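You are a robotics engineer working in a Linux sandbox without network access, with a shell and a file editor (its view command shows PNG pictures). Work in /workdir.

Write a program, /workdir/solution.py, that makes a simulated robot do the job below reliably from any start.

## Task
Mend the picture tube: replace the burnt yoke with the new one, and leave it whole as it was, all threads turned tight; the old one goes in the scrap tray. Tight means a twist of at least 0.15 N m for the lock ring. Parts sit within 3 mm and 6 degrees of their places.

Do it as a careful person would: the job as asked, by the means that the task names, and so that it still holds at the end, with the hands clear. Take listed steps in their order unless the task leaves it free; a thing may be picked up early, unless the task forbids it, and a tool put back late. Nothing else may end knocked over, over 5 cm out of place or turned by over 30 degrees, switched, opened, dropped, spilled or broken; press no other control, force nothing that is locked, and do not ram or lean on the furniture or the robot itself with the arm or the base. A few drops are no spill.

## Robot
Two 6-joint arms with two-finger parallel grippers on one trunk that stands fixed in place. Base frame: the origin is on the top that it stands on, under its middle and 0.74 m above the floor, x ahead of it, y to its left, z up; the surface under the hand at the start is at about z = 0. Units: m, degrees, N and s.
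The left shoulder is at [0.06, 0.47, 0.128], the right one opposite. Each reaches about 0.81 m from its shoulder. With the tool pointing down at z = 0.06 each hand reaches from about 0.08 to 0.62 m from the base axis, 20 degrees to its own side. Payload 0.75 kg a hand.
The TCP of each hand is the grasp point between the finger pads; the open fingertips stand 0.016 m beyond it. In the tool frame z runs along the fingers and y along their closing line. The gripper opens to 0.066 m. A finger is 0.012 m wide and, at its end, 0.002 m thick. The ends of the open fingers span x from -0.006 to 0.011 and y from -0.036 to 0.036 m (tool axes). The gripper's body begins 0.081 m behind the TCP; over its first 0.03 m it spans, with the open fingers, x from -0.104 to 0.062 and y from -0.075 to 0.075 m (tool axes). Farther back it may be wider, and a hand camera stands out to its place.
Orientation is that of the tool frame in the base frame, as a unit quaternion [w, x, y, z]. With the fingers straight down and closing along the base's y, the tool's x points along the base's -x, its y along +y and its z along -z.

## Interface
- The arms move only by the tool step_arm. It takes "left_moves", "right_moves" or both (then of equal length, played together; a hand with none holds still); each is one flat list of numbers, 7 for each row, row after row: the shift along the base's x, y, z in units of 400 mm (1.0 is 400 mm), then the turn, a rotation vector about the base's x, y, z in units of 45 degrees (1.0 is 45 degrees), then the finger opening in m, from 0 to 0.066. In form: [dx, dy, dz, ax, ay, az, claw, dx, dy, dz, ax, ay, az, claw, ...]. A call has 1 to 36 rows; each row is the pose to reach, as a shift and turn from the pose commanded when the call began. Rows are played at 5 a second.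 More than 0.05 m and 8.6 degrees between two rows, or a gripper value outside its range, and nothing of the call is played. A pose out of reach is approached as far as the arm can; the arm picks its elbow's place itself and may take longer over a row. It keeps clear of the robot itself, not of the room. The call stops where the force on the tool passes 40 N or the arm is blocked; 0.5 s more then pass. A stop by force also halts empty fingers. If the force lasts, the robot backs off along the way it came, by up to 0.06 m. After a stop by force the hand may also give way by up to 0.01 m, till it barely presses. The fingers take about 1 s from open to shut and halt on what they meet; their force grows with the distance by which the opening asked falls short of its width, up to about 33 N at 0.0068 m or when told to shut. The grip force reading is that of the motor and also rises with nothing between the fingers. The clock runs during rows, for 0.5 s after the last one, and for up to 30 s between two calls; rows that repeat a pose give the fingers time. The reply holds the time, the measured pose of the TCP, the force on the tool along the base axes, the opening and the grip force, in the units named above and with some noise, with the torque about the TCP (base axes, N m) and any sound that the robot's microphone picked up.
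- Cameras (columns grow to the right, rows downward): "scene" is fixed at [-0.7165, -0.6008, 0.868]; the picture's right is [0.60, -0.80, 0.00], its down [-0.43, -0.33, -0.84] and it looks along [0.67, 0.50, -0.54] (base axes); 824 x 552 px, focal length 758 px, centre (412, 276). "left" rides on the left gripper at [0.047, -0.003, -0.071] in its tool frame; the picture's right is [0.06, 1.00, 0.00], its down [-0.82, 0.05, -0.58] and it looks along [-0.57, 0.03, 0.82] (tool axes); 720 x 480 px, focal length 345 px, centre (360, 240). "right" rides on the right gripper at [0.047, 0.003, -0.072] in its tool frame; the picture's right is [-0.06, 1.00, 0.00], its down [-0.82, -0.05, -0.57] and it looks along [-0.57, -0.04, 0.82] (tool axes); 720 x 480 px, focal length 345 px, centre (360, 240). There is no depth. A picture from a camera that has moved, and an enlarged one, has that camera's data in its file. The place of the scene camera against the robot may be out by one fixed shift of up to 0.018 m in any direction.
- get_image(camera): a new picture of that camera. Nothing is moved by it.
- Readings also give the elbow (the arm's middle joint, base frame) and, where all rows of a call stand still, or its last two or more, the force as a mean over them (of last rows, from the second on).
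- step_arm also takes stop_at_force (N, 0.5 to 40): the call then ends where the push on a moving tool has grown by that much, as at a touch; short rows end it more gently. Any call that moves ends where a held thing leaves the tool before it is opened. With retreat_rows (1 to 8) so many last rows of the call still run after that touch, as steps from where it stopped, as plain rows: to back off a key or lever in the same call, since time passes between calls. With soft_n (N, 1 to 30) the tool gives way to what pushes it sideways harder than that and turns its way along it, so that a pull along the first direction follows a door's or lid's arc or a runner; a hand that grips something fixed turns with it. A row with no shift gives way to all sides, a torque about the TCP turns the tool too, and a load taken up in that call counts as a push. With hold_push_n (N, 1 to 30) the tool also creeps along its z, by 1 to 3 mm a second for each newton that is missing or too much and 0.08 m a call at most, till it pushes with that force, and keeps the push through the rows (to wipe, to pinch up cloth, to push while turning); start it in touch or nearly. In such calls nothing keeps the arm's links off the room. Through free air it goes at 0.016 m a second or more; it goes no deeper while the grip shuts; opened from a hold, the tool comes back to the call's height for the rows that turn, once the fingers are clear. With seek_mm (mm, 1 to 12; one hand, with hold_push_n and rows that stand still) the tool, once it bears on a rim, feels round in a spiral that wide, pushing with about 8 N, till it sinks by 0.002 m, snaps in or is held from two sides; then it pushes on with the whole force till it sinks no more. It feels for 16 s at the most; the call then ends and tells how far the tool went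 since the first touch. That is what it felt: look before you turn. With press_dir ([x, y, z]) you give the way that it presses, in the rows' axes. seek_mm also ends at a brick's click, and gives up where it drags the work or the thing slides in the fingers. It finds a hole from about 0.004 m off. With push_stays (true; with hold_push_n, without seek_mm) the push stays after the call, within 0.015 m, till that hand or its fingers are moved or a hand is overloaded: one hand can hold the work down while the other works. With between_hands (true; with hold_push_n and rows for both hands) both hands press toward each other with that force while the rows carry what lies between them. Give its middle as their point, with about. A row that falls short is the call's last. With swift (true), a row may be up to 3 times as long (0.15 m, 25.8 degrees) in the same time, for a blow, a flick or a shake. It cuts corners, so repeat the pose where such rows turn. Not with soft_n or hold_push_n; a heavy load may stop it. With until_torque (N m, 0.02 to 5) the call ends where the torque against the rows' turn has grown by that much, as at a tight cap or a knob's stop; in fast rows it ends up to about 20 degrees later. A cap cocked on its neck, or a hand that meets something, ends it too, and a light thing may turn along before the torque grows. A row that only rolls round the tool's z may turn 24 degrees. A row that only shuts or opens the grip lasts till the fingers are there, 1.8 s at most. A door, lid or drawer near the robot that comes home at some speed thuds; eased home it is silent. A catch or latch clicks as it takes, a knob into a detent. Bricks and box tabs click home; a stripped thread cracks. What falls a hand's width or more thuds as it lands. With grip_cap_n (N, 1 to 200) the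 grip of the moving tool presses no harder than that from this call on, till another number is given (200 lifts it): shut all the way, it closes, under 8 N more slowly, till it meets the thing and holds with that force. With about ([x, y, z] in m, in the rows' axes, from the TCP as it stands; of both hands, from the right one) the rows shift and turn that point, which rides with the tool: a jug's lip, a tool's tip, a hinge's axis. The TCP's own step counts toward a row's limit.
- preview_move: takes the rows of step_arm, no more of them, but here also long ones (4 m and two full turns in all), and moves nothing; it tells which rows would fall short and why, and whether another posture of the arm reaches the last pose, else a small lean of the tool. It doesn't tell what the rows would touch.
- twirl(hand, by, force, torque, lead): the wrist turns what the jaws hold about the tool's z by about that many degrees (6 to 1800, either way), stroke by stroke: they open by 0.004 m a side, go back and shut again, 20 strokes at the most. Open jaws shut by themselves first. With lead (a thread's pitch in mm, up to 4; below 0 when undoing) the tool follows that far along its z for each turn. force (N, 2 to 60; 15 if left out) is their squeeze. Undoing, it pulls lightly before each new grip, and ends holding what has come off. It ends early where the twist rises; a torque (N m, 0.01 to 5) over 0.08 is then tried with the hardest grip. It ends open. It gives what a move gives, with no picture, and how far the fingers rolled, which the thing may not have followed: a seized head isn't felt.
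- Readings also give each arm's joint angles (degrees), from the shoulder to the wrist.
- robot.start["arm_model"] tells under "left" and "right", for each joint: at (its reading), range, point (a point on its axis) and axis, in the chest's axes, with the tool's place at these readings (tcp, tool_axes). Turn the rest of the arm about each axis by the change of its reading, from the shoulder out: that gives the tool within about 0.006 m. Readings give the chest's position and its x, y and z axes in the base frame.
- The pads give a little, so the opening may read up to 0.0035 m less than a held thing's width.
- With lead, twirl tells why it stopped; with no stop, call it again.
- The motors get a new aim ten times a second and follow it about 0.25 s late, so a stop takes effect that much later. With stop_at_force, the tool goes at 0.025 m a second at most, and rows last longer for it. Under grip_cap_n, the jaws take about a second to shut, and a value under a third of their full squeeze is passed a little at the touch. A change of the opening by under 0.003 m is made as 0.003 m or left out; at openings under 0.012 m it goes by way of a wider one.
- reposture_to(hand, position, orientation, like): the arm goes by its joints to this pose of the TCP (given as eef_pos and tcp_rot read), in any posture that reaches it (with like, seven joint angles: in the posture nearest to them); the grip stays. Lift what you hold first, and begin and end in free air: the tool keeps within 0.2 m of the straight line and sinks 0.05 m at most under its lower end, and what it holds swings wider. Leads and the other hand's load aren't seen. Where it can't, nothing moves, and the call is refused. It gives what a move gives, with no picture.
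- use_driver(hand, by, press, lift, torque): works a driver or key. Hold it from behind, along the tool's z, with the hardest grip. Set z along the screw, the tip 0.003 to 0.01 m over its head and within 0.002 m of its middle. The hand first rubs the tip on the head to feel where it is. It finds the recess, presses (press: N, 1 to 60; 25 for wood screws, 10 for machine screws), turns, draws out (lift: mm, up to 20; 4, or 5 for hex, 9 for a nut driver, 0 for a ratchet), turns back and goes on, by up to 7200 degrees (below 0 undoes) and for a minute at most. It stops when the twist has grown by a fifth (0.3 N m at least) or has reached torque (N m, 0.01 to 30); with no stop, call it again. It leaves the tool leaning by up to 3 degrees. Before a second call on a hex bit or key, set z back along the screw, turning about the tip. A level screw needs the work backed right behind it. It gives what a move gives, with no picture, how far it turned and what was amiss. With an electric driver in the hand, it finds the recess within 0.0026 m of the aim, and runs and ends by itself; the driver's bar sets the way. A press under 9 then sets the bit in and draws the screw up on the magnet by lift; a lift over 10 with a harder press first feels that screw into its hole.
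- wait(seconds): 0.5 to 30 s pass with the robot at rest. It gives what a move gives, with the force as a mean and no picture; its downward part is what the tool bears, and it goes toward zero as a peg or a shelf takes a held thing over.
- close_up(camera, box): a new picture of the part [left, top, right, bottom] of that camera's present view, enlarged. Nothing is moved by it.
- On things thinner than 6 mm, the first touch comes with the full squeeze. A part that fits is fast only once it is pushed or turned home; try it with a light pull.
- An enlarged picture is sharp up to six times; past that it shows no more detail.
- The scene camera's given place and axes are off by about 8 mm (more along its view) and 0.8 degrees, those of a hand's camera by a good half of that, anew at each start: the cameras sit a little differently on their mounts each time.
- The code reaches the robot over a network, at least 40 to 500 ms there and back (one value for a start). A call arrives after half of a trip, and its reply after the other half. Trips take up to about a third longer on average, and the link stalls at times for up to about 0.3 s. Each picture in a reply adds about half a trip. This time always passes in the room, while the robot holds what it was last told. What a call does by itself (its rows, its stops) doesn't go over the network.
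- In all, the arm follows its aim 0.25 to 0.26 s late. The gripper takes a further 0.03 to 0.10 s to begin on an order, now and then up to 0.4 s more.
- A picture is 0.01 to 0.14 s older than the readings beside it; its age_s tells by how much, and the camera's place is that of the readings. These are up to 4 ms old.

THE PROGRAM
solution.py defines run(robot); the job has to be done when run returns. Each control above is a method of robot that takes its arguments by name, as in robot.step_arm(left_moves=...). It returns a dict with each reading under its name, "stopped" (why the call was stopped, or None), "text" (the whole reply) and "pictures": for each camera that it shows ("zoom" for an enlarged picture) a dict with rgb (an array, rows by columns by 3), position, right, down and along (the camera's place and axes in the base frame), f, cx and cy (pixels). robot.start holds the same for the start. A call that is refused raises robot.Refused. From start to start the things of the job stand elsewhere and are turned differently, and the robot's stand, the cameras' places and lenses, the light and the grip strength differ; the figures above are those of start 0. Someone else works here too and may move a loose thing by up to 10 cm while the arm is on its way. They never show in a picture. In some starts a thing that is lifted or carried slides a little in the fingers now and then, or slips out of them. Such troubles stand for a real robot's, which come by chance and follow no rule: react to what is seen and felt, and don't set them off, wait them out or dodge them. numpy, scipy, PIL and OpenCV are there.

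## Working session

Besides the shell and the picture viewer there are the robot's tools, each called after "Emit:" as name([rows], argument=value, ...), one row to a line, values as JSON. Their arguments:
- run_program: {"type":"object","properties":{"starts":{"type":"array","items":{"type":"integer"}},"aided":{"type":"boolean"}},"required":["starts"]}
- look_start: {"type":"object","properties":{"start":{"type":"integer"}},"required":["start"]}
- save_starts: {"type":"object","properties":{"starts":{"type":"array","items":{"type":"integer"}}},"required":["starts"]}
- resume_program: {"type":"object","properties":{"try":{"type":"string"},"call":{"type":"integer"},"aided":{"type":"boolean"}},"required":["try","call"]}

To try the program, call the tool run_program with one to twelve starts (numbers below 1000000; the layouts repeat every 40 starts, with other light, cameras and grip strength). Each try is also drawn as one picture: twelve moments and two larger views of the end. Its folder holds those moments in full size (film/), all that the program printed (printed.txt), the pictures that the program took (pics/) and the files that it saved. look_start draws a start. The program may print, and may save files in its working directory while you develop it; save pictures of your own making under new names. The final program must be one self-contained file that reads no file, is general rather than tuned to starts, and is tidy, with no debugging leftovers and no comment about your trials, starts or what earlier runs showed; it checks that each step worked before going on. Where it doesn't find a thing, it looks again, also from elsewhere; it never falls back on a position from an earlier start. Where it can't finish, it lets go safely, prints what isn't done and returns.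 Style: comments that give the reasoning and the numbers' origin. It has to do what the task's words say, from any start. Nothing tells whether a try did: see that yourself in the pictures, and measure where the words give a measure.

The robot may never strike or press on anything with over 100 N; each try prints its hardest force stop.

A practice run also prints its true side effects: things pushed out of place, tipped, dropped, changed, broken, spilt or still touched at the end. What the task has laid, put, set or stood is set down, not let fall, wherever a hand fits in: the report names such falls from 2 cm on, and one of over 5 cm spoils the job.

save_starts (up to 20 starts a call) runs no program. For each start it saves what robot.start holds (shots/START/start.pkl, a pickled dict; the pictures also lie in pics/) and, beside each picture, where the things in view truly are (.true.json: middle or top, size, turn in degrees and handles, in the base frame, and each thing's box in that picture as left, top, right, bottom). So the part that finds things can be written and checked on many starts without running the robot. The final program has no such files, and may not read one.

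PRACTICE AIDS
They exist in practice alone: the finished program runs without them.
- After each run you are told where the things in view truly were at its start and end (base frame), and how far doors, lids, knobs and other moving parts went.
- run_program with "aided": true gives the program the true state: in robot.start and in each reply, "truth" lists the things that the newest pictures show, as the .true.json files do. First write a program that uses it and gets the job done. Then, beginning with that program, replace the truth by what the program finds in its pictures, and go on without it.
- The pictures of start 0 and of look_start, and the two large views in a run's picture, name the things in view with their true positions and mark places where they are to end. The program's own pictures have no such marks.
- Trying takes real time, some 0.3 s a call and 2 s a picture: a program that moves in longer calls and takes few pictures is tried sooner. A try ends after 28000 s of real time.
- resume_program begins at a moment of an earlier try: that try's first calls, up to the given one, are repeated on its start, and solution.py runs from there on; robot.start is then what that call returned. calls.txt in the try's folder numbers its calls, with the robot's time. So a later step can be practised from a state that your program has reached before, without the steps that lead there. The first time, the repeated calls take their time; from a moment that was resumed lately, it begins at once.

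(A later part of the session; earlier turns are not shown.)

```bash
cd /workdir && ls && wc -l src/*.py && ls runs | tail -20 && cat my/build.sh
```

```text
__pycache__
my
pics
runs
shots
solution.py
src
start0
    50 src/dev.py
   111 src/p1_geom.py
   104 src/p2_parts.py
   296 src/p3_vis.py
   391 src/p4_arm.py
   110 src/p5_table.py
   784 src/p6_job.py
    51 src/x1.py
    22 src/x2.py
    54 src/x3.py
     6 src/x4.py
  1979 total
022_start22
022_start3
022_start4
022_start5
022_start6
022_start7
022_start8
023_start5
024_start12
024_start13
024_start14
024_start15
024_start17
024_start2
024_start22
024_start27
024_start3
024_start36
024_start7
024_start9
cd /workdir; cat src/p1_geom.py src/p2_parts.py src/p3_vis.py src/p4_arm.py src/p5_table.py src/p6_job.py src/dev.py $1 > solution.py; python3 -m py_compile solution.py
```

```bash
cd /workdir && cat src/p1_geom.py src/p2_parts.py
```

```text
import copy
from collections import namedtuple

import cv2
import numpy as np
from scipy.optimize import least_squares
from scipy.spatial import ConvexHull
from scipy.spatial.transform import Rotation

MM = 0.001
inv, norm = np.linalg.inv, np.linalg.norm


class Trouble(Exception):
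    """The job cannot go on."""


class Mishap(Trouble):
    """A step went wrong in a way that a fresh look and a new try can mend."""


# ---------------------------------------------------------------- geometry

def turn(vector_deg):
    return Rotation.from_rotvec(vector_deg, degrees=True).as_matrix()


def turn_of(R):
    return Rotation.from_matrix(R).as_rotvec(degrees=True)


def frame(p=(0, 0, 0), R=np.eye(3)):
    T = np.eye(4)
    T[:3, :3], T[:3, 3] = R, p
    return T


def upright(p=(0, 0, 0), yaw=0):
    return frame(p, turn([0, 0, yaw]))


def raised(T, mm):
    return frame([0, 0, mm * MM]) @ T


def about(point, R):
    return frame(point - R @ point, R)


def apply(T, points):
    return np.asarray(points) @ T[:3, :3].T + T[:3, 3]


def at_height(T, z):
    return frame([T[0, 3], T[1, 3], z], T[:3, :3])


def toward(deg):
    return np.array([np.cos(np.radians(deg)), np.sin(np.radians(deg)), 0])


def yaw_of(T):
    return np.degrees(np.arctan2(T[1, 0] - T[0, 1], T[0, 0] + T[1, 1]))


def tilt_of(T):
    return np.degrees(np.arccos(np.clip(T[2, 2], -1, 1)))


def wrap(deg, period=360):
    return (deg + period / 2) % period - period / 2


def gap(A, B):
    """Shift (m) and turn (degrees) that lead from pose B to pose A."""
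    return np.r_[A[:3, 3] - B[:3, 3], turn_of(A[:3, :3] @ B[:3, :3].T)]


def straight(A, B, steps):
    """Poses that lead evenly from A to B, without A itself."""
    way = gap(B, A)
    return [frame(A[:3, 3] + share * way[:3], turn(share * way[3:]) @ A[:3, :3]) for share in np.arange(1, steps + 1) / steps]


def disc(radius, z, sides=48):
    a = np.arange(sides) * 2 * np.pi / sides
    return np.column_stack([radius * np.cos(a), radius * np.sin(a), np.full(sides, z)]) * MM


def drum(radius, z0, z1, top_radius=None, sides=48):
    return np.vstack([disc(radius, z0, sides), disc(top_radius or radius, z1, sides)])


def box(x0, x1, y0, y1, z0, z1):
    return np.array([[x, y, z] for x in (x0, x1) for y in (y0, y1) for z in (z0, z1)]) * MM


def screen_outline(a, b, power, z):
    """A superellipse, the shape of the tube's rim."""
    unit = disc(1, 0, 64)[:, :2] / MM
    unit /= np.sum(np.abs(unit) ** power, axis=1, keepdims=True) ** (1 / power)
    return np.column_stack([unit * [a, b], np.full(len(unit), z)]) * MM


def placed(model, T):
    return [(apply(T, points), tone) for points, tone in model]


def solids(model, T):
    return [apply(T, points) for points, _ in model]


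# ---------------------------------------------------------------- the things

# A model is a list of convex solids from the bottom up, each with the tone that sets it off from what is
# behind it (None: it only hides things). Sizes are in mm, measured in pictures. Every part has its foot
# at z = 0 and sits on the tube unturned, the tabs along x and the yellow terminals toward -y.

class Part:
    def __init__(self, name, model, seat, symmetry, cues, grips=(), marks=(), body=None, waists=(), patch=None):
        self.name, self.model, self.symmetry = name, model, symmetry
        self.seat = seat      # height of its foot on the tube
        self.cues = cues      # (tone, circle on the part, circle beside it), each circle as (radius, height)
        self.patch = patch or cues[:1]  # the cue that shows however it lies
        self.marks = marks    # the solids that tell how it is turned
        self.grips = grips    # (height of the fingertips, width there, headings of the hand), the best first
        self.body = body      # its model without the marks, good for a view from any side
        self.waists = waists  # (height, width, headings) for a grip from any side; the last if it is upside down
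        points = np.vstack([p for p, _ in model]) / MM
        self.height, self.radius = points[:, 2].max(), norm(points[:, :2], axis=1).max()
        self.middle = np.array([0, 0, self.height / 2 * MM])


ANY_HEADING = range(0, 360, 15)
FLATS = range(15, 360, 30)


def magnet_ring(colour, seat):
    model = [(box(17, 24.8, -3.6, 3.6, 2.4, 5.5), colour), (box(-24.8, -17, -3.6, 3.6, 2.4, 5.5), colour),
             (drum(18.9, 0, 8), colour)]
    return Part(colour + ' ring', model, seat, 180, [(colour, (15, 8), (29, 4))], [(3.5, 37, (0, 180))], marks=(0, 1),
                body=model[2:], waists=[(4, 37, ANY_HEADING)])


def yoke(name, base, flange, cues, plastic, winding):
    # The terminal block's top is its only face that shows yellow from every side.
    model = [base, (box(-9.8, 9.8, -25.2, -20.4, 20, 34.9), None), (box(-9.8, 9.8, -25.2, -20.4, 34.9, 35), 'yellow'),
             (drum(21.5, 35.2, 38), flange[0]), (disc(15, 44), flange[1]), (disc(10.85, 44), 'black')]
    body = [(drum(28, 0, 4.5), plastic), (np.vstack([drum(27.6, 4.5, 9, 26), disc(20.6, 15)]), winding),
            (drum(20.6, 15, 35.2), winding), (drum(21.5, 35.2, 38), plastic), (drum(15, 38, 44), plastic)]
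    # By the flange, clear of the terminal block, or else by the collar, which leaves less room for error in height.
    grips = [(31, 43, [*range(60, 121, 15), *range(240, 301, 15)]), (40, 30, ANY_HEADING)]
    return Part(name, model, 85, 360, cues, grips, marks=(2,), body=body,
                waists=[(36, 43, ANY_HEADING), (2, 56, ANY_HEADING)], patch=[(winding, (10, 22), (42, 22))])


BURNT_YOKE = yoke('burnt yoke', (drum(28, 0, 5), 'dark'), ('dark wood', 'light'), [('dark', (17, 38), (42, 10))], 'dark', 'dark')
NEW_YOKE = yoke('new yoke', (drum(27.6, 5, 33, 16), 'copper'), ('light', 'bright'),
                [('copper', (24, 8), (38, 0)), ('black', (6, 44), (15, 44))], 'bright white', 'copper black')
RINGS = [magnet_ring('red', 129), magnet_ring('green', 137), magnet_ring('blue', 145)]
# The lock ring is pale and glossy: lighter than the table in one place and darker in the next.
PRISM = [(disc(11, 0, 12), 'bright dim'), (drum(17.5, 0, 12, sides=12), 'bright dim grey'), (disc(11, 12, 12), 'bright dim')]
LOCK_RING = Part('lock ring', PRISM[1:], 153, 30, [('grey', (14, 12), (27, 6))], [(4.5, 33.5, FLATS)],
                 body=PRISM, waists=[(6, 33.5, FLATS)])
PLATE = (box(-23, 23, -23, 23, 11.4, 13), 'green')
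BOARD = Part('neck board', [(drum(13, 0, 11), None), PLATE, (box(-5.8, 5.8, -21.9, -16.3, 13, 16.2), 'yellow'),
                            (box(-13, 13, -11, 15, 23.9, 24), 'light')],
             174, 360, [('green', (20, 13), (37, 13)), ('green', (20, 13), (6, 24))], [(15.5, 27, (90, 270))], marks=(2,),
             body=[(drum(13, 0, 11.4), 'white'), PLATE, (box(-15, 15, -15, 15, 13, 24), None)],
             waists=[(12.2, 46, range(0, 360, 90))])
TRAY = Part('scrap tray', [(box(-64.3, 64.3, -57.6, 57.6, 0, 30), 'red')], None, 180, [('red', (45, 15), (95, 15))])
TRAY_FLOOR = 4
TRAY_SHELL = ([box(-64.3, 64.3, -57.6, 57.6, 0, TRAY_FLOOR)]
              + [box(60 * side, 64.3 * side, -57.6, 57.6, 0, 30) for side in (-1, 1)]
              + [box(-64.3, 64.3, 53 * side, 57.6 * side, 0, 30) for side in (-1, 1)])

STAND = ([(box(-100, 100, -85.2, 85.2, 0, 10), 'wood')]
         + [(apply(upright([75 * x * MM, 61 * y * MM, 0], 45 * x * y), box(-12, 12, -7, 7, 10, 40)), None)
            for x in (-1, 1) for y in (-1, 1)]
         + [(np.vstack([screen_outline(71.25, 56.2, 5.26, 42), disc(30, 85)]), 'dark')])
NECK_TOP = 184


def neck_above(z):
    """The glass from this height up, with the pin base and its key."""
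    return [(np.vstack([drum(10.4, z, 169.6), disc(8, 174)]), None),
            (np.vstack([drum(6.85, 174, 181.7), disc(4.5, NECK_TOP)]), 'black'),
            (box(-1.8, 1.8, -8.5, -6, 174, 180.6), 'white')]


def tube_model(parts, unsure=None):
    """The tube with these parts on it. A part that may not sit right only hides things."""
    model = STAND + [(points, None if part is unsure else tone)
                     for part in parts for points, tone in placed(part.model, raised(np.eye(4), part.seat))]
    return model if BOARD in parts else model + neck_above(max([85] + [p.seat + p.height for p in parts]))


def lowest(part, T):
    return np.vstack(solids(part.body, T))[:, 2].min()


def resting(part, T):
    """A part turned as in pose T, with its middle over the origin and its lowest point at z = 0."""
    return frame([*-apply(T, part.middle)[:2], -lowest(part, T)]) @ T


def turned_over(part, T):
    return T @ about(part.middle, turn([180, 0, 0]))


REVERSIBLE = [*RINGS, LOCK_RING]  # they look the same upside down
OLD_STACK = [BURNT_YOKE, *RINGS, LOCK_RING, BOARD]
NEW_STACK = [NEW_YOKE, *RINGS, LOCK_RING, BOARD]
TUBE = Part('picture tube', tube_model(OLD_STACK), None, 360, [('dark', (45, 55), (135, 0)), ('wood', (84, 10), (135, 0))],
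            marks=[k for k, (_, tone) in enumerate(tube_model(OLD_STACK)) if tone == 'yellow'])
```

```bash
cd /workdir && cat src/p3_vis.py
```

```text
# ---------------------------------------------------------------- seeing

# How much a colour is of a tone, from the logarithms of red, green and blue, so that the light's
# strength drops out. Each is scaled to grow by about 1 across a clear edge of that tone.
TONES = {
    'red': lambda r, g, b: (r - np.maximum(g, b)) / 0.4,
    'green': lambda r, g, b: (g - np.maximum(r, b)) / 0.2,
    'blue': lambda r, g, b: (b - np.maximum(r, g)) / 0.3,
    'yellow': lambda r, g, b: (np.minimum(r, g) - b + g / 2) / 0.5,
    'copper': lambda r, g, b: (r - g) / 0.3,
    'wood': lambda r, g, b: (r - b) / 0.15,
    'grey': lambda r, g, b: np.maximum(0.25 - np.abs(b - r - 0.25), -0.4) / 0.08,  # cooler than the table, but not blue
    'white': lambda r, g, b: np.minimum(np.minimum(r, g), b) / 0.25,
    'bright': lambda r, g, b: (r + g + b) / 3 / 0.1,
    'light': lambda r, g, b: (r + g + b) / 3 / 0.3,
    'dim': lambda r, g, b: -(r + g + b) / 3 / 0.1,
    'dark': lambda r, g, b: -(r + g + b) / 3 / 0.4,
    'black': lambda r, g, b: -(r + g + b) / 3 / 0.6,
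}


def contrast(inner, outer, tones):
    """From 0 to 1, how much more the inner colours than the outer ones are of (any one of) these tones."""
    inner, outer = (np.moveaxis(np.log(rgb + 10), -1, 0) for rgb in (inner, outer))
    return np.clip(np.max([TONES[tone](*inner) - TONES[tone](*outer) for tone in tones.split()], axis=0), 0, 1)


class View:
    """A picture, the pose of its camera, and the solids (fingers, a held part) that hide some of it."""

    def __init__(self, picture, pose=None, cover=()):
        self.rgb = cv2.GaussianBlur(picture['rgb'].astype(np.float32), (0, 0), 0.8)
        self.pose, self.cover = pose, list(cover)
        self.f = picture['f']
        self.centre = np.array([picture['cx'], picture['cy']]) - 0.5
        self.size = np.array(self.rgb.shape[1::-1])

    def behind(self, solids):
        """The same view with more in the way."""
        view = copy.copy(self)
        view.cover = self.cover + list(solids)
        return view

    def project(self, points, pose=None):
        pose = self.pose if pose is None else pose
        q = (np.asarray(points) - pose[:3, 3]) @ pose[:3, :3]
        return self.f * q[..., :2] / np.maximum(q[..., 2:], 0.005) + self.centre

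    def inside(self, pixels):
        return np.all((pixels > 4) & (pixels < self.size - 5), axis=-1)

    def pick(self, image, pixels):
        ij = np.clip(np.round(pixels), 0, self.size - 1).astype(int)
        return image[ij[..., 1], ij[..., 0]]

    def silhouette(self, solids, margin=0, mask=None):
        mask = np.zeros(self.size[::-1], np.uint8) if mask is None else mask
        for points in solids:
            hull = cv2.convexHull(np.round(np.clip(self.project(points), -5000, 5000)).astype(np.int32))
            cv2.fillConvexPoly(mask, hull, 1)
            if margin:
                cv2.polylines(mask, [hull], True, 1, 2 * margin + 1)
        return mask


def outline(view, model, T):
    """Points on the visible outlines of a model's solids: (solid's number, model points, normals in the picture)."""
    hidden = view.silhouette(view.cover, 2)
    solids = placed(model, T)
    for k in reversed(range(len(model))):
        points, tone = model[k]
        if tone:
            pixels = view.project(solids[k][0])
            a = cv2.convexHull(pixels.astype(np.float32), returnPoints=False)[:, 0]
            b = np.roll(a, -1)
            side = pixels[b] - pixels[a]
            length = norm(side, axis=1) + 1e-9
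            ends = np.cumsum(length)
            along = np.arange(1, ends[-1], np.clip(ends[-1] / 60, 2, 6))
            e = np.searchsorted(ends, along)
            share = 1 - (ends[e] - along) / length[e]
            P = points[a[e]] + (points[b[e]] - points[a[e]]) * share[:, None]
            N = np.column_stack([side[e, 1], -side[e, 0]]) / length[e, None]
            at = view.project(apply(T, P))
            # There is no edge where a solid lies in front of another of its own tone.
            alike = view.silhouette([p for p, t in solids[:k] if t == tone])
            seen = view.inside(at) & (view.pick(hidden, at) == 0) & (view.pick(alike, at + 1.5 * N) == 0)
            if seen.any():
                yield k, P[seen], N[seen]
        view.silhouette([solids[k][0]], 2, hidden)


def find_edges(view, pixels, normals, tone, reach):
    """Along each normal, the nearest clear edge that has the tone on its inner side: (offsets, clearness)."""
    s = np.arange(-np.ceil(reach) - 3, np.ceil(reach) + 4)
    grid = (pixels[:, None] + normals[:, None] * s[:, None]).astype(np.float32)
    rgb = cv2.remap(view.rgb, grid[..., 0], grid[..., 1], cv2.INTER_LINEAR, borderMode=cv2.BORDER_REPLICATE)
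    slope = norm(rgb[:, 2:] - rgb[:, :-2], axis=2) / 2
    mid = slope[:, 1:-1]
    clear = (mid >= slope[:, :-2]) * (mid >= slope[:, 2:]) * mid / (mid + 3)
    clear *= contrast(rgb[:, :-4], rgb[:, 4:], tone)
    best = np.argmax(clear * np.exp(-0.5 * (s[2:-2] / (1.2 * reach)) ** 2), axis=1)
    rows = np.arange(len(best))
    before, top, after = (slope[rows, best + k] for k in range(3))
    between = np.clip(0.5 * (before - after) / np.minimum(before - 2 * top + after, -1e-6), -0.5, 0.5)
    return s[2:-2][best] + between, clear[rows, best]


class Match:
    """A model fitted to a view's edges, starting at pose T, which is trusted to sd_mm and sd_deg.

    The search narrows through the given reaches (pixels). The result is the pose, and the outline
    points that found their edge.
    """

    def __init__(self, view, model, T, sd_mm, sd_deg, reaches=(10, 6, 4, 2.5), pivot=None):
        self.view, self.pose, self.share, self.hits = view, T, 0.0, np.zeros(len(model), int)
        self.tried = np.zeros(len(model), int)
        prior = 1 / np.r_[np.broadcast_to(sd_mm, 3) * MM, np.broadcast_to(sd_deg, 3)] ** 2
        pivot = T[:3, 3] if pivot is None else pivot
        x = np.zeros(6)

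        def moved(x):
            return frame(x[:3]) @ about(pivot, turn(x[3:])) @ T

        for reach in reaches:
            found = []
            for k, P, N in outline(view, model, moved(x)):
                at = view.project(apply(moved(x), P))
                offset, clear = find_edges(view, at, N, model[k][1], reach)
                found.append((np.full(len(P), k), P, N, at + N * offset[:, None], clear))
            if not found:
                return
            solid, self.points, self.normals, self.edges, clear = map(np.concatenate, zip(*found))
            for scale in (reach / 2, reach / 3, reach / 4):
                r = self.misses(moved(x))
                J = np.column_stack([(self.misses(moved(x + d)) - r) / 1e-5 for d in np.eye(6) * 1e-5])
                w = clear * (clear > 0.2) / (1 + (r / scale) ** 2) ** 2 / max(2.0, scale) ** 2
                x -= np.linalg.solve(J.T @ (J * w[:, None]) + np.diag(prior), J.T @ (w * r) + prior * x)
        self.pose = moved(x)
        # An edge counts within 1.5 pixels, or within the 0.5 mm to which the models are true.
        distance = norm(apply(self.pose, self.points) - view.pose[:3, 3], axis=1)
        good = (np.abs(self.misses(self.pose)) < np.maximum(1.5, 0.5 * MM * view.f / distance)) & (clear > 0.3)
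        self.points, self.normals, self.edges = self.points[good], self.normals[good], self.edges[good]
        self.share = good.mean()
        self.tried = np.bincount(solid, minlength=len(model))
        self.hits = np.bincount(solid[good], minlength=len(model))

    def misses(self, T, camera=None):
        return np.sum((self.view.project(apply(T, self.points), camera) - self.edges) * self.normals, axis=1)


def level(T):
    return upright(T[:3, 3], yaw_of(T))


def narrowing(view, T, mm):
    """Reaches for a Match that may begin this far off."""
    first = max(4, mm * MM * view.f / norm(T[:3, 3] - view.pose[:3, 3]))
    return np.geomspace(first, 2.5, int(np.log(first / 2.5) / 0.45) + 2)


def best_of(matches):
    return max(matches, key=lambda match: match.hits.sum() * match.share, default=None)


def shows_turn(match, part):
    marks = list(part.marks)
    return match.share > 0.6 and (not marks or match.hits[marks].sum() >= max(5, 0.55 * match.tried[marks].sum()))


def convincing(match, part):
    """A part's marks must show, unless three other outlines do: a yoke's terminal block is often out of sight."""
    outlines = np.sum(match.hits > np.maximum(8, 0.7 * match.tried))
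    return match.hits.sum() > 20 and (shows_turn(match, part) or (match.share > 0.7 and outlines >= 3))


def slid(view, model, T, mm):
    """T slid level, by up to so much, to where the model's outlines have the most contrast: (from 0 to 1, pose)."""
    steps = np.linspace(-mm, mm, 2 * int(mm / 2) + 1) * MM
    shifts = np.array([[x, y, 0] for x in steps for y in steps])
    across = max(2, 1.5 * MM * view.f / norm(T[:3, 3] - view.pose[:3, 3]))
    scores = [np.zeros((len(shifts), 1))]
    for k, P, N in outline(view, model, T):
        at, step = view.project(apply(T, P[::2]) + shifts[:, None]), across * N[::2]
        scores.append(contrast(view.pick(view.rgb, at - step), view.pick(view.rgb, at + step), model[k][1]))
    scores = np.hstack(scores).mean(axis=1)
    return scores.max(), frame(shifts[scores.argmax()]) @ T


def match_standing(view, part, T, mm=14):
    """Fit a part that stands upright within so many mm of pose T; if it is not turned as T says, try every turn."""
    def fit(T):
        return Match(view, part.model, T, (4, 4, 2), (0.7, 0.7, 10), narrowing(view, T, 4))

    match = fit(slid(view, part.model, T, mm)[1])
    if not (shows_turn(match, part) and match.share > 0.8):
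        # Steps of 15 degrees move a tab or terminal by no more than the search reaches.
        turns = [slid(view, part.model, T @ upright(yaw=yaw), mm) for yaw in np.arange(0, part.symmetry, min(15, part.symmetry / 3))]
        matches = [fit(T) for _, T in sorted(turns, key=lambda turned: -turned[0])[:6]]
        match = best_of(m for m in matches if shows_turn(m, part)) or best_of([match] + matches)
    return match if convincing(match, part) else None


def likely_places(view, cues, z, around, radius):
    """Where a thing may stand with its foot at height z, by its colours alone: the best few, as (score, place)."""
    size = cues[0][2][0] * MM
    steps = np.arange(-radius, radius, max(3 * MM, size / 10))
    grid = np.stack(np.meshgrid(around[0] + steps, around[1] + steps, z), axis=-1)[:, :, 0]
    hidden = view.silhouette(view.cover, 2)
    score = 0
    for tone, inner, outer in cues:
        a, b = (view.project(grid[:, :, None] + disc(*circle, 12)) for circle in (inner, outer))
        seen = view.inside(a) & view.inside(b) & (view.pick(hidden, a) == 0) & (view.pick(hidden, b) == 0)
        hits = contrast(view.pick(view.rgb, a), view.pick(view.rgb, b), tone) * seen
        score = score + hits.sum(axis=-1) / np.maximum(seen.sum(axis=-1), 9) / len(cues)
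    score = cv2.GaussianBlur(score, (0, 0), 1)
    places = []
    while len(places) < 4 and score.max() > 0.15:
        places.append((score.max(), grid[np.unravel_index(score.argmax(), score.shape)]))
        score[norm(grid - places[-1][1], axis=-1) < 0.8 * size] = 0
    return places


def search(view, part, around, radius):
    """Matches of a part that stands upright within a radius of a place, the best first."""
    matches = [match_standing(view, part, frame(p)) for score, p in likely_places(view, part.cues, 0.0, around, radius) if score > 0.4]
    return sorted(filter(None, matches), key=lambda match: -match.share)


def facing(view, part, T):
    """A part's body with its solids in the order in which they hide each other in this view."""
    eye = apply(inv(T), view.pose[:3, 3])[2]
    return sorted(part.body, key=lambda solid: -abs(solid[0][:, 2].mean() - eye))


def match_lying(view, part, T, mm=4, deg=8):
    """Fit a part that lies anyhow within so many mm and degrees of pose T."""
    body = facing(view, part, T)
    T = slid(view, body, T, mm)[1]
    return Match(view, body, T, 4, deg, narrowing(view, T, 4), apply(T, part.middle))


def search_lying(views, part, place):
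    """The pose of a part that lies anyhow near a place. One outline fits several poses; a second view tells them apart."""
    first, second = views
    places = [p for cues in (part.patch, part.cues) for _, p in likely_places(first, cues, place[2], place, 0.04)[:1]] or [place]
    places = places if norm(places[0] - places[-1]) > 0.012 else places[:1]
    tilts = range(0, 91 if part in REVERSIBLE else 181, 15)
    poses = [upright(p, yaw) @ resting(part, frame(R=turn([tilt, 0, 0]))) for p in places for tilt in tilts for yaw in ANY_HEADING]
    ranked = sorted((slid(first, facing(first, part, T), T, 18) for T in poses), key=lambda found: -found[0])
    pairs = []
    for _, T in ranked[:16]:
        one = match_lying(first, part, T, 0)
        pairs.append((one, match_lying(second, part, one.pose, 4, 2)))
    one, two = max(pairs, key=lambda pair: sum(match.hits.sum() * match.share for match in pair))
    log('    lying', part.name, '%.2f %.2f' % (one.share, two.share), one.hits, two.hits, 'tilt %.0f' % tilt_of(two.pose), (apply(two.pose, part.middle) * 1e3).round())  #DEV
    return two.pose if min(one.share, two.share) > 0.55 and two.hits.sum() > 20 else None


def search_tube(view):
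    """Match the whole tube with a camera that may still be 6 degrees out: first its stand, then its turn."""
    places = [p for score, p in likely_places(view, TUBE.cues, 0.0, view.pose[:3, 3], 0.6)[:2] if score > 0.4]
    stand = best_of(Match(view, STAND, upright(p, yaw), 25, (3, 3, 15), narrowing(view, frame(p), 45))
                    for p in places for yaw in range(0, 180, 30))
    match = stand and best_of(Match(view, TUBE.model, stand.pose @ upright(yaw=yaw), 8, 3, narrowing(view, stand.pose, mm))
                              for yaw in range(0, 360, 90) for mm in (8, 20))
    return match if match and match.share > 0.7 and shows_turn(match, TUBE) else None


def bare_table(view, samples):
    """Mask of the pixels that show bare table: smooth stretches of its colour that hold one of the sample points."""
    logs = np.log(cv2.GaussianBlur(view.rgb, (0, 0), 1.2) + 10)
    slope = norm(np.concatenate(np.gradient(logs, axis=(0, 1)), axis=2), axis=2)
    # Shadows fade by under 2 % a pixel; outlines, print and the table's edge are steeper.
    smooth = (slope < 0.035) & (view.silhouette(view.cover, 2) == 0) & (view.rgb.min(axis=2) > 50)
    pixels = view.project(samples)
    pixels = pixels[view.inside(pixels) & view.pick(smooth, pixels)]
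    if len(pixels) < 5:
        return np.zeros_like(smooth)

    def stretches(mask):
        _, labels = cv2.connectedComponents(cv2.erode(mask.astype(np.uint8), np.ones((3, 3))), connectivity=4)
        counts = np.bincount(view.pick(labels, pixels), minlength=labels.max() + 1)
        return (counts >= 3)[labels] & (labels > 0)

    # The table is warmer in colour than the floor and the leaflet, but not where the picture is burnt out.
    warmth = logs[..., :2].mean(axis=2) - logs[..., 2]
    glare = np.clip((view.rgb.max(axis=2) - 235) / 15, 0, 1)
    plain = stretches(smooth) & (glare == 0)
    if plain.sum() > 500:
        off = warmth - np.percentile(warmth[plain], 65)
        smooth &= (off < 0.08) & (off > -0.075 - 0.2 * glare)
    return cv2.dilate(stretches(smooth).astype(np.uint8), np.ones((5, 5))) > 0
```

```bash
cd /workdir && cat src/p4_arm.py
```

```text
# ---------------------------------------------------------------- the arms

DOWN = frame(R=np.diag([-1.0, 1.0, -1.0]))  # the tool with its fingers straight down, the camera looking along x
TIPS = 16                                   # mm by which the fingertips stand beyond the TCP
WIDE_OPEN = 0.066
TRAVEL_Z = 0.34                             # a yoke hanging from the fingers then clears the 0.27 m high leaflet
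JOINTS = [0, 1, 3, 4, 5, 6]                 # the third of the seven listed joints does not move

# A finger, in mm from its inner face in the tool frame: the tip that stands out in the hand's picture,
# the part that adjoins it, and a generous hull of the whole.
FINGER_TIP = [[8.15, 0, 15.8], [8.15, 1.5, 15.8], [-1.8, 0, 15.8], [14.2, 15.1, -14.55], [-12.6, 2.9, -14.55]]
FINGER_ROOT = [[14.2, 15.1, -14.55], [-12.6, 2.9, -14.55], [12.2, 13, -11.5], [-11.6, 2.9, -11.5],
               [-12.6, 2.9, -25], [14.2, 15.1, -25]]
FINGER = [[8.2, 0, 16], [8.2, 2, 16], [-1.8, 0, 16], [17, 22, -30], [-22, 4, -45], [20, 3, -30],
          [20, 40, -50], [-20, 30, -50]]


def both_fingers(shape, opening):
    return [(np.array(shape) * MM + [0, opening / 2, 0]) * [1, side, 1] for side in (-1, 1)]


def hand(p, heading):
    """The tool pointing down at p. The heading is the way that its camera looks."""
    return upright(p, heading) @ DOWN


def heading_of(T):
    return yaw_of(T @ DOWN)


def leaning(deg):
    """The tool pointing down, but leaning about the fingers' closing line. Above 0 its camera's side is the lower."""
    return DOWN @ frame(R=turn([0, -deg, 0]))


def lean_of(T):
    return tilt_of(T @ DOWN)


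def drawn_back(T, mm):
    return T @ frame([0, 0, -mm * MM])


class Arm:
    """One arm. Poses given to it and told by it are true ones: the readings corrected by `calibrate`."""

    def __init__(self, robot, side):
        self.robot, self.side = robot, side
        model = robot.start['arm_model'][side]
        chest = frame(robot.start['chest position'], np.transpose(robot.start['chest axes']))
        self.points = apply(chest, np.array(model['point'])[JOINTS])
        axes = np.array(model['axis'])[JOINTS] @ chest[:3, :3].T
        self.axes = axes / norm(axes, axis=1, keepdims=True)
        self.zero = np.array(model['at'])[JOINTS]
        self.tool = chest @ frame(model['tcp'], Rotation.from_matrix(np.transpose(model['tool_axes'])).as_matrix())
        self.lengths = norm(np.diff([*self.points[[1, 2, 4]], self.tool[:3, 3]], axis=0), axis=1)  # upper arm, forearm, hand
        self.offsets, self.shift, self.wobble = np.zeros(6), np.zeros(3), np.eye(4)
        # Friction and weight keep a joint this many degrees behind its aim, when it has moved up or down.
        # These are measured at half reach; `follow` learns them anew all the time.
        self.lag_up = np.array([0.1, -0.1, 0.0, 0.3, 0.45, 0.2])
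        self.lag_down = np.array([-0.2, -1.8, -0.8, -0.1, -0.25, -0.3])
        self.read(robot.start)
        self.aim, self.aim_known, self.claw = self.tcp, False, WIDE_OPEN  # what was last commanded
        picture = robot.start['pictures'][side]
        axes = np.column_stack([picture['right'], picture['down'], picture['along']])
        self.mount = inv(self.tcp) @ frame(picture['position'], Rotation.from_matrix(axes).as_matrix())
        self.tube = None                   # the tube's pose as this arm has it
        self.load, self.held = None, DOWN  # the part in the fingers, and its pose in the tool frame
        self.width = 0                     # the opening with which they took it
        self.balked = False                # it has touched something on its way down to the table

    def read(self, reply):
        w, x, y, z = reply[self.side + '_tcp_rot']
        self.tcp = frame(reply[self.side + '_eef_pos'], Rotation.from_quat([x, y, z, w]).as_matrix())
        # The pose is read more finely than the joint angles are.
        self.joints = self.inverse(self.tcp, np.array(reply[self.side + '_joint angles'])[JOINTS], steps=2)
        self.force = np.array(reply[self.side + '_force'])
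        self.torque = np.array(reply[self.side + '_torque'])
        self.opening = reply[self.side + '_gripper_width']
        self.stopped, self.text = reply['stopped'], reply['text']

    # -------- kinematics

    def forward(self, joints):
        """The tool's pose as the readings have it, and its change per degree of each joint."""
        T, axes, points = np.eye(4), [], []
        for point, axis, R in zip(self.points, self.axes, turn(self.axes * (joints - self.zero)[:, None])):
            axes.append(T[:3, :3] @ axis)
            points.append(apply(T, point))
            T = T @ about(point, R)
        T = T @ self.tool
        return T, np.hstack([np.radians(np.cross(axes, T[:3, 3] - points)), axes]).T

    def inverse(self, T, joints, steps=25):
        for _ in range(steps):
            now, J = self.forward(joints)
            step = np.linalg.lstsq(J, gap(T, now), rcond=1e-5)[0]
            joints = joints + step / max(1, np.abs(step[:5]).max() / 15)
            if np.abs(step).max() < 1e-3:
                break
        return joints

    def pose_at(self, joints):
        return frame(self.shift) @ self.forward(joints + self.offsets)[0]

    def joints_at(self, T, near):
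        return self.inverse(frame(-self.shift) @ T, near + self.offsets) - self.offsets

    @property
    def pose(self):
        return self.pose_at(self.joints)

    @property
    def shoulder(self):
        return self.points[1] + self.shift

    def polar(self, p):
        """Distance and direction of a place from the shoulder."""
        dx, dy = p[:2] - self.shoulder[:2]
        return np.hypot(dx, dy), np.degrees(np.arctan2(dy, dx))

    def around(self, radius, direction, z):
        return np.r_[(self.shoulder + radius * toward(direction))[:2], z]

    def ceiling(self, radius):
        """How high the tool can point down at this distance.

        The elbow stays bent by 18 degrees, and the forearm rises by 29 degrees at most, which keeps
        the wrist 7 degrees from its end.
        """
        upper, fore, tool = self.lengths
        out, up, _ = fore * toward(29)
        by_elbow = np.sqrt(max((np.cos(np.radians(9)) * (upper + fore)) ** 2 - radius ** 2, 0))
        by_wrist = up + np.sqrt(max(upper ** 2 - (radius - out) ** 2, 0))
        return self.shoulder[2] + min(by_elbow, by_wrist) - tool

    def roll_for(self, T):
        """The wrist's roll, clockwise as seen from above, for a tool that points down."""
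        return wrap(self.polar(T[:3, 3])[1] - heading_of(T))

    @property
    def roll(self):
        # The left arm counts its turns about the vertical the other way.
        return (self.joints[5] + self.offsets[5]) * np.sign(self.axes[0, 2])

    def elbow_and_wrist(self, T):
        upper, fore, tool = self.lengths
        wrist = apply(T, [0, 0, -tool])
        way, span = wrist - self.shoulder, norm(wrist - self.shoulder)
        along = (upper ** 2 - fore ** 2 + span ** 2) / (2 * span)
        across = np.cross(way, toward(self.polar(wrist)[1] + 90)) * np.sqrt(max(upper ** 2 - along ** 2, 0))
        return self.shoulder + (way * along + across) / span, wrist

    def reaches(self, T):
        """Within the limits of `ceiling`, and without the wrist going straight or flipping over.

        The wrist rolls 175 degrees each way. Its offset may take 8 of these, and a sideways lean twice its own angle.
        """
        elbow, wrist = self.elbow_and_wrist(T)
        forearm = (wrist - elbow) / norm(wrist - elbow)
        radius, direction = self.polar(wrist)
        return (radius > 0.1 and norm(wrist - self.shoulder) < 0.989 * self.lengths[:2].sum()
                and 25 < np.degrees(np.arccos(forearm @ T[:3, 2])) < 119.5
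                and np.cross(forearm, T[:3, 2]) @ toward(direction + 90) > 0
                and abs(self.roll_for(T)) + 2 * max(lean_of(T) - 8, 0) < 166)

    def aloft(self, T):
        """The pose above T in which to travel."""
        return hand([*T[:2, 3], min(TRAVEL_Z, self.ceiling(self.polar(T[:3, 3])[0]))], heading_of(T))

    # -------- moving

    def call(self, control, **arguments):
        try:
            self.read(getattr(self.robot, control)(**arguments))
        except self.robot.Refused as refusal:
            raise Mishap(f'a move was refused ({refusal})')

    def take_aim(self):
        """Rows count from the commanded pose, which no reading tells, at the start or after a stop: command a known one."""
        self.aim, self.aim_known = self.tcp, True
        x, y, z, w = Rotation.from_matrix(self.aim[:3, :3]).as_quat().tolist()
        self.call('reposture_to', hand=self.side, position=self.aim[:3, 3].tolist(), orientation=[w, x, y, z],
                  like=np.insert(self.joints, 2, 0).tolist())

    def play(self, aims, **options):
        """Send commanded poses as rows, in as many calls as it takes, until done or stopped."""
        for first in range(0, len(aims), 36):
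            rows = [np.r_[gap(T, self.aim) / [0.4, 0.4, 0.4, 45, 45, 45], self.claw] for T in aims[first:first + 36]]
            self.call('step_arm', **{self.side + '_moves': np.ravel(rows).tolist()}, **options)
            self.aim = self.tcp if self.stopped else aims[first + len(rows) - 1]
            self.aim_known &= not self.stopped
            if self.load and ('left the tool' in self.text or not self.holds()):
                raise Mishap(f'the {self.load.name} slipped out of the fingers')
            if self.stopped:
                return

    def follow(self, postures, learn=True):
        """Lead the joints through these postures, each aimed ahead by what friction holds it back."""
        if not self.aim_known:
            self.take_aim()
        lag = self.inverse(self.aim, self.joints) - self.joints
        aims, way, mark = [], np.zeros(6), self.joints
        for joints in postures:
            moving = np.abs(joints - mark) > 0.07  # less than this is the readings' noise
            way = np.where(moving, np.sign(joints - mark), way)
            mark = np.where(moving, joints, mark)
            lag = np.select([way > 0, way < 0], [self.lag_up, self.lag_down], lag)
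            aims.append(self.forward(joints + lag)[0])
        self.play(aims + aims[-1:])
        if self.stopped:
            raise Mishap(f'the {self.side} arm was stopped ({self.stopped})')
        miss = postures[-1] - self.joints
        log('      follow', len(postures), way.astype(int), 'miss', miss, 'lag', lag, 'F', self.force) if VERBOSE else 0  #DEV
        if np.abs(miss).max() > 7:
            # Far more than friction explains: the arm has held back, to keep clear of the trunk.
            self.aim_known = False
            raise Mishap(f'the {self.side} arm did not get through')
        if learn:
            self.lag_up = np.clip(self.lag_up + 0.55 * miss * (way > 0), -1.5, 2)
            self.lag_down = np.clip(self.lag_down + 0.55 * miss * (way < 0), -3.5, 0.8)

    def relax(self):
        """Stop pressing: aim so that each joint is in the middle of its friction. It then stays put when the fingers open."""
        self.play([self.forward(self.joints + (self.lag_up + self.lag_down) / 2)[0]] * 2)

    def line(self, T, step_mm=10, learn=True):
        """Move in a straight line, by step_mm a row. Learn nothing of friction while touching things."""
        way = gap(T, self.pose)
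        postures = [self.joints]
        for between in straight(self.pose, T, max(2, int(max(norm(way[:3]) / (step_mm * MM), norm(way[3:]) / 5)) + 1)):
            postures.append(self.joints_at(between, postures[-1]))
        self.follow(postures[1:], learn)

    def route(self, T, floor, bend):
        """Tool poses that lead from above here to above T, as low as `floor` allows, and how much they have to climb.

        Without a bend the way is straight. With one it leads round the shoulder, and makes the change of
        reach late (above 1) or early (below 1).
        """
        (r0, a0), (r1, a1) = self.polar(self.pose[:3, 3]), self.polar(T[:3, 3])
        shares = np.linspace(0, 1, 60)
        if bend:
            radii, directions = r0 + (r1 - r0) * shares ** bend, a0 + (a1 - a0) * shares
        else:
            radii, directions = np.transpose([self.polar(p) for p in np.linspace(self.pose[:3, 3], T[:3, 3], len(shares))])
            if radii.min() < min(r0, r1, 0.19) - MM or np.abs(np.diff(directions)).max() > 90:
                return None, np.inf
        # The wrist never rolls the way across its end.
        rolls = np.linspace(self.roll + wrap(self.roll_for(self.pose) - self.roll), self.roll_for(T), len(shares))
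        poses = [hand(self.around(r, a, 0), a - roll) for r, a, roll in zip(radii, directions, rolls)]
        needs = np.array([max(floor(P), min(self.pose[2, 3], T[2, 3])) for P in poses])
        excess = np.maximum(needs - TRAVEL_Z, 0).sum()
        needs[[0, -1]] = np.maximum(needs[[0, -1]], [self.pose[2, 3], T[2, 3]])
        # Climb and sink by no more than 3 to 1. A degree of roll counts as a millimetre.
        along = np.cumsum([0] + [norm(gap(B, A) * [1, 1, 1, MM, MM, MM]) for A, B in zip(poses, poses[1:])])
        heights = np.max(np.minimum(needs, TRAVEL_Z) - 3 * np.abs(along - along[:, None]), axis=1)
        heights = np.minimum(heights, [self.ceiling(radius) for radius in radii])
        return [at_height(P, z) for P, z in zip(poses, heights)], excess + heights.mean() + 0.015 * (bend not in (0, 1))

    def travel(self, T, floor):
        """Go to T: straight up, across, and straight down. `floor` tells how high the tool must be in each pose."""
        if not self.reaches(T):
            raise Mishap(f'the {self.side} arm does not reach the place')
        across = min((self.route(T, floor, bend) for bend in (1, 0, 0.4, 2.5)), key=lambda route: route[1])[0]
        path = [self.joints]
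        for P in straight(self.pose, across[0], 8) + across[1:] + straight(across[-1], T, 8):
            path.append(self.joints_at(P, path[-1]))
        path = np.array(path)
        poses = [self.forward(joints)[0] for joints in path]
        steps = np.array([gap(B, A) for A, B in zip(poses, poses[1:])])
        # 22 mm and 5.5 degrees a row leave room for the lag within step_arm's limits of 50 mm and 8.6 degrees.
        turns = np.maximum(norm(steps[:, 3:], axis=1), np.abs(np.diff(path[:, 5])) / 2)
        rows = np.r_[0, np.cumsum(np.maximum(norm(steps[:, :3], axis=1) / 0.022, turns / 5.5) + 1e-6)]
        at = np.linspace(0, rows[-1], int(rows[-1]) + 3)[1:]
        self.follow(np.column_stack([np.interp(at, rows, joint) for joint in path.T]))

    def settle(self, T, within_mm=1.0):
        """Correct the last millimetres, in free air."""
        for _ in range(6):
            miss = gap(T, self.pose)
            if norm(miss[:3] * [1, 1, 0.6]) < within_mm * MM and norm(miss[3:]) < within_mm:
                break
            self.line(T, 4)
        log('    settle', _, mmdeg(gap(T, self.pose)))  #DEV

    def feel(self, T, step_mm):
        """Go up or down to T in short steps, until something holds the tool back. Tells how many mm are left.

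        The soft arm presses with only some 4 N for each millimetre that it stays behind. Friction alone
        reads as up to 5 N on the way down and 9 N on the way up. It may also stall a step or two, till
        its lag is learnt.
        """
        way = np.sign(T[2, 3] - self.pose[2, 3])
        lags, stalls = (self.lag_up, self.lag_down), 0
        while True:
            left = way * (T[2, 3] - self.pose[2, 3]) / MM
            step = min(step_mm, left)
            self.line(raised(T, way * (step - left)), 3)
            now = way * (T[2, 3] - self.pose[2, 3]) / MM
            log('     feel %.1f->%.1f' % (left, now), mmdeg(gap(T, self.pose))[[0, 1, 3, 4, 5]], 'F', self.force) if VERBOSE else 0  #DEV
            stalls = stalls + 1 if left - now < 0.35 * step else 0
            if now < 1 or stalls > 2 or (left - now < 0.7 * step and -way * self.force[2] > (14 if way > 0 else 8)):
                log('    feel ends %.1f' % now, mmdeg(gap(T, self.pose))[[0, 1, 3, 4, 5]], 'F', self.force)  #DEV
                self.lag_up, self.lag_down = lags  # what a touch has taught is not friction
                return now

    def spin(self, deg, row_deg=20, **options):
        """Roll the wrist, anticlockwise as seen from above. A call's rows cannot tell more than half a turn."""
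        while abs(deg) > 0.1:
            now = np.clip(deg, -150, 150)
            angles = np.linspace(0, -now, int(np.ceil(abs(now) / row_deg)) + 1)[1:]
            self.play([self.aim @ upright(yaw=angle) for angle in angles], **options)
            if self.stopped:
                return
            deg -= now

    def grip(self, opening):
        self.claw, self.load = float(opening), None
        self.play([self.aim] * 3)

    def holds(self):
        """Is the load still held as it was taken? The pads give by 3.5 mm at most."""
        return self.opening > self.width - 4 * MM

    def is_empty(self):
        """No part is thinner than 8 mm."""
        return self.opening < 3 * MM

    def pause(self):
        self.call('wait', seconds=1)

    def heard_a_click(self):
        return any(sound in self.text for sound in ('snap', 'click'))

    # -------- seeing

    def look(self):
        view = View(self.robot.get_image(camera=self.side)['pictures'][self.side])
        view.joints, view.opening = self.joints, self.opening
        return self.place(view)

    def place(self, view):
        """Give a view its pose by what is now known of the arm."""
        tool = self.pose_at(view.joints)
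        view.pose = tool @ self.wobble @ self.mount
        view.cover = [apply(tool, finger) for finger in both_fingers(FINGER, view.opening)]
        return view

    def find_fingers(self, views):
        """Correct the camera's place on the hand, which may be 15 mm out, by the fingers' outlines."""
        # Each pixel's brightest value in these views shows the dark fingers on a light ground. Lifting the
        # darkest values wipes out the edges within the fingers.
        view = copy.copy(views[0])
        view.rgb, view.cover = np.max([view.rgb for view in views], axis=0), []
        view.rgb = np.maximum(view.rgb, 0.3 * np.percentile(view.rgb, 75))
        model = [(p, 'dark') for p in both_fingers(FINGER_TIP, view.opening)]
        model += [(p, None) for p in both_fingers(FINGER_ROOT, view.opening)]
        steps = np.array([-12, -4, 4, 12]) * MM
        best = best_of(Match(view, model, self.pose_at(view.joints) @ frame([x, y, z]), 8, 0.4, (35, 25, 15, 8, 4, 2.5))
                       for x in steps for y in steps for z in steps)
        log('fingers %.2f' % best.share, best.hits, mmdeg(gap(inv(best.pose) @ best.view.pose, self.mount)))  #DEV
        if best.share < 0.8:
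            raise Trouble(f'the {self.side} camera does not show the fingers')
        self.mount = inv(best.pose) @ best.view.pose

    def calibrate(self, matches):
        """Find the joints' offsets and the tube's pose from matches of the tube, which stands upright at z = 0."""
        # What is to be expected: joint offsets (degrees), a shift (m), a turn of the camera about the
        # fingertips (degrees), and the error of the tube's place (m) and turn (degrees).
        spread = np.r_[1.5, 0.6, 0.6, 3, 3, 3, [6 * MM] * 3, [0.3] * 3, 0.05, 0.05, 10]
        guess = matches[0].pose

        def misses(x):
            self.offsets, self.shift, wobble, (dx, dy, yaw) = np.split(x * spread, [6, 9, 12])
            self.wobble = about(np.array([0, 0, TIPS * MM]), turn(wobble))
            self.tube = upright([guess[0, 3] + dx, guess[1, 3] + dy, 0], yaw_of(guess) + yaw)
            return np.concatenate([match.misses(self.tube, self.pose_at(match.view.joints) @ self.wobble @ self.mount) / 2
                                   for match in matches] + [x])

        left = misses(least_squares(misses, np.zeros(len(spread)), loss='soft_l1').x)
        log('calibrate', len(matches), self.offsets, self.shift * 1e3, self.tube[:3, 3] * 1e3, '%.1f' % yaw_of(self.tube), 'px %.2f' % (2 * np.median(np.abs(left))))  #DEV
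        return 2 * np.median(np.abs(left))

    def agree_on(self, tube):
        """Shift and turn this arm's frame so that it has the tube where the other arm has it."""
        tool = tube @ inv(self.tube) @ self.pose
        self.offsets[0] += wrap(yaw_of(tube) - yaw_of(self.tube)) * np.sign(self.axes[0, 2])
        self.shift, self.tube = self.shift + tool[:3, 3] - self.pose[:3, 3], tube
```

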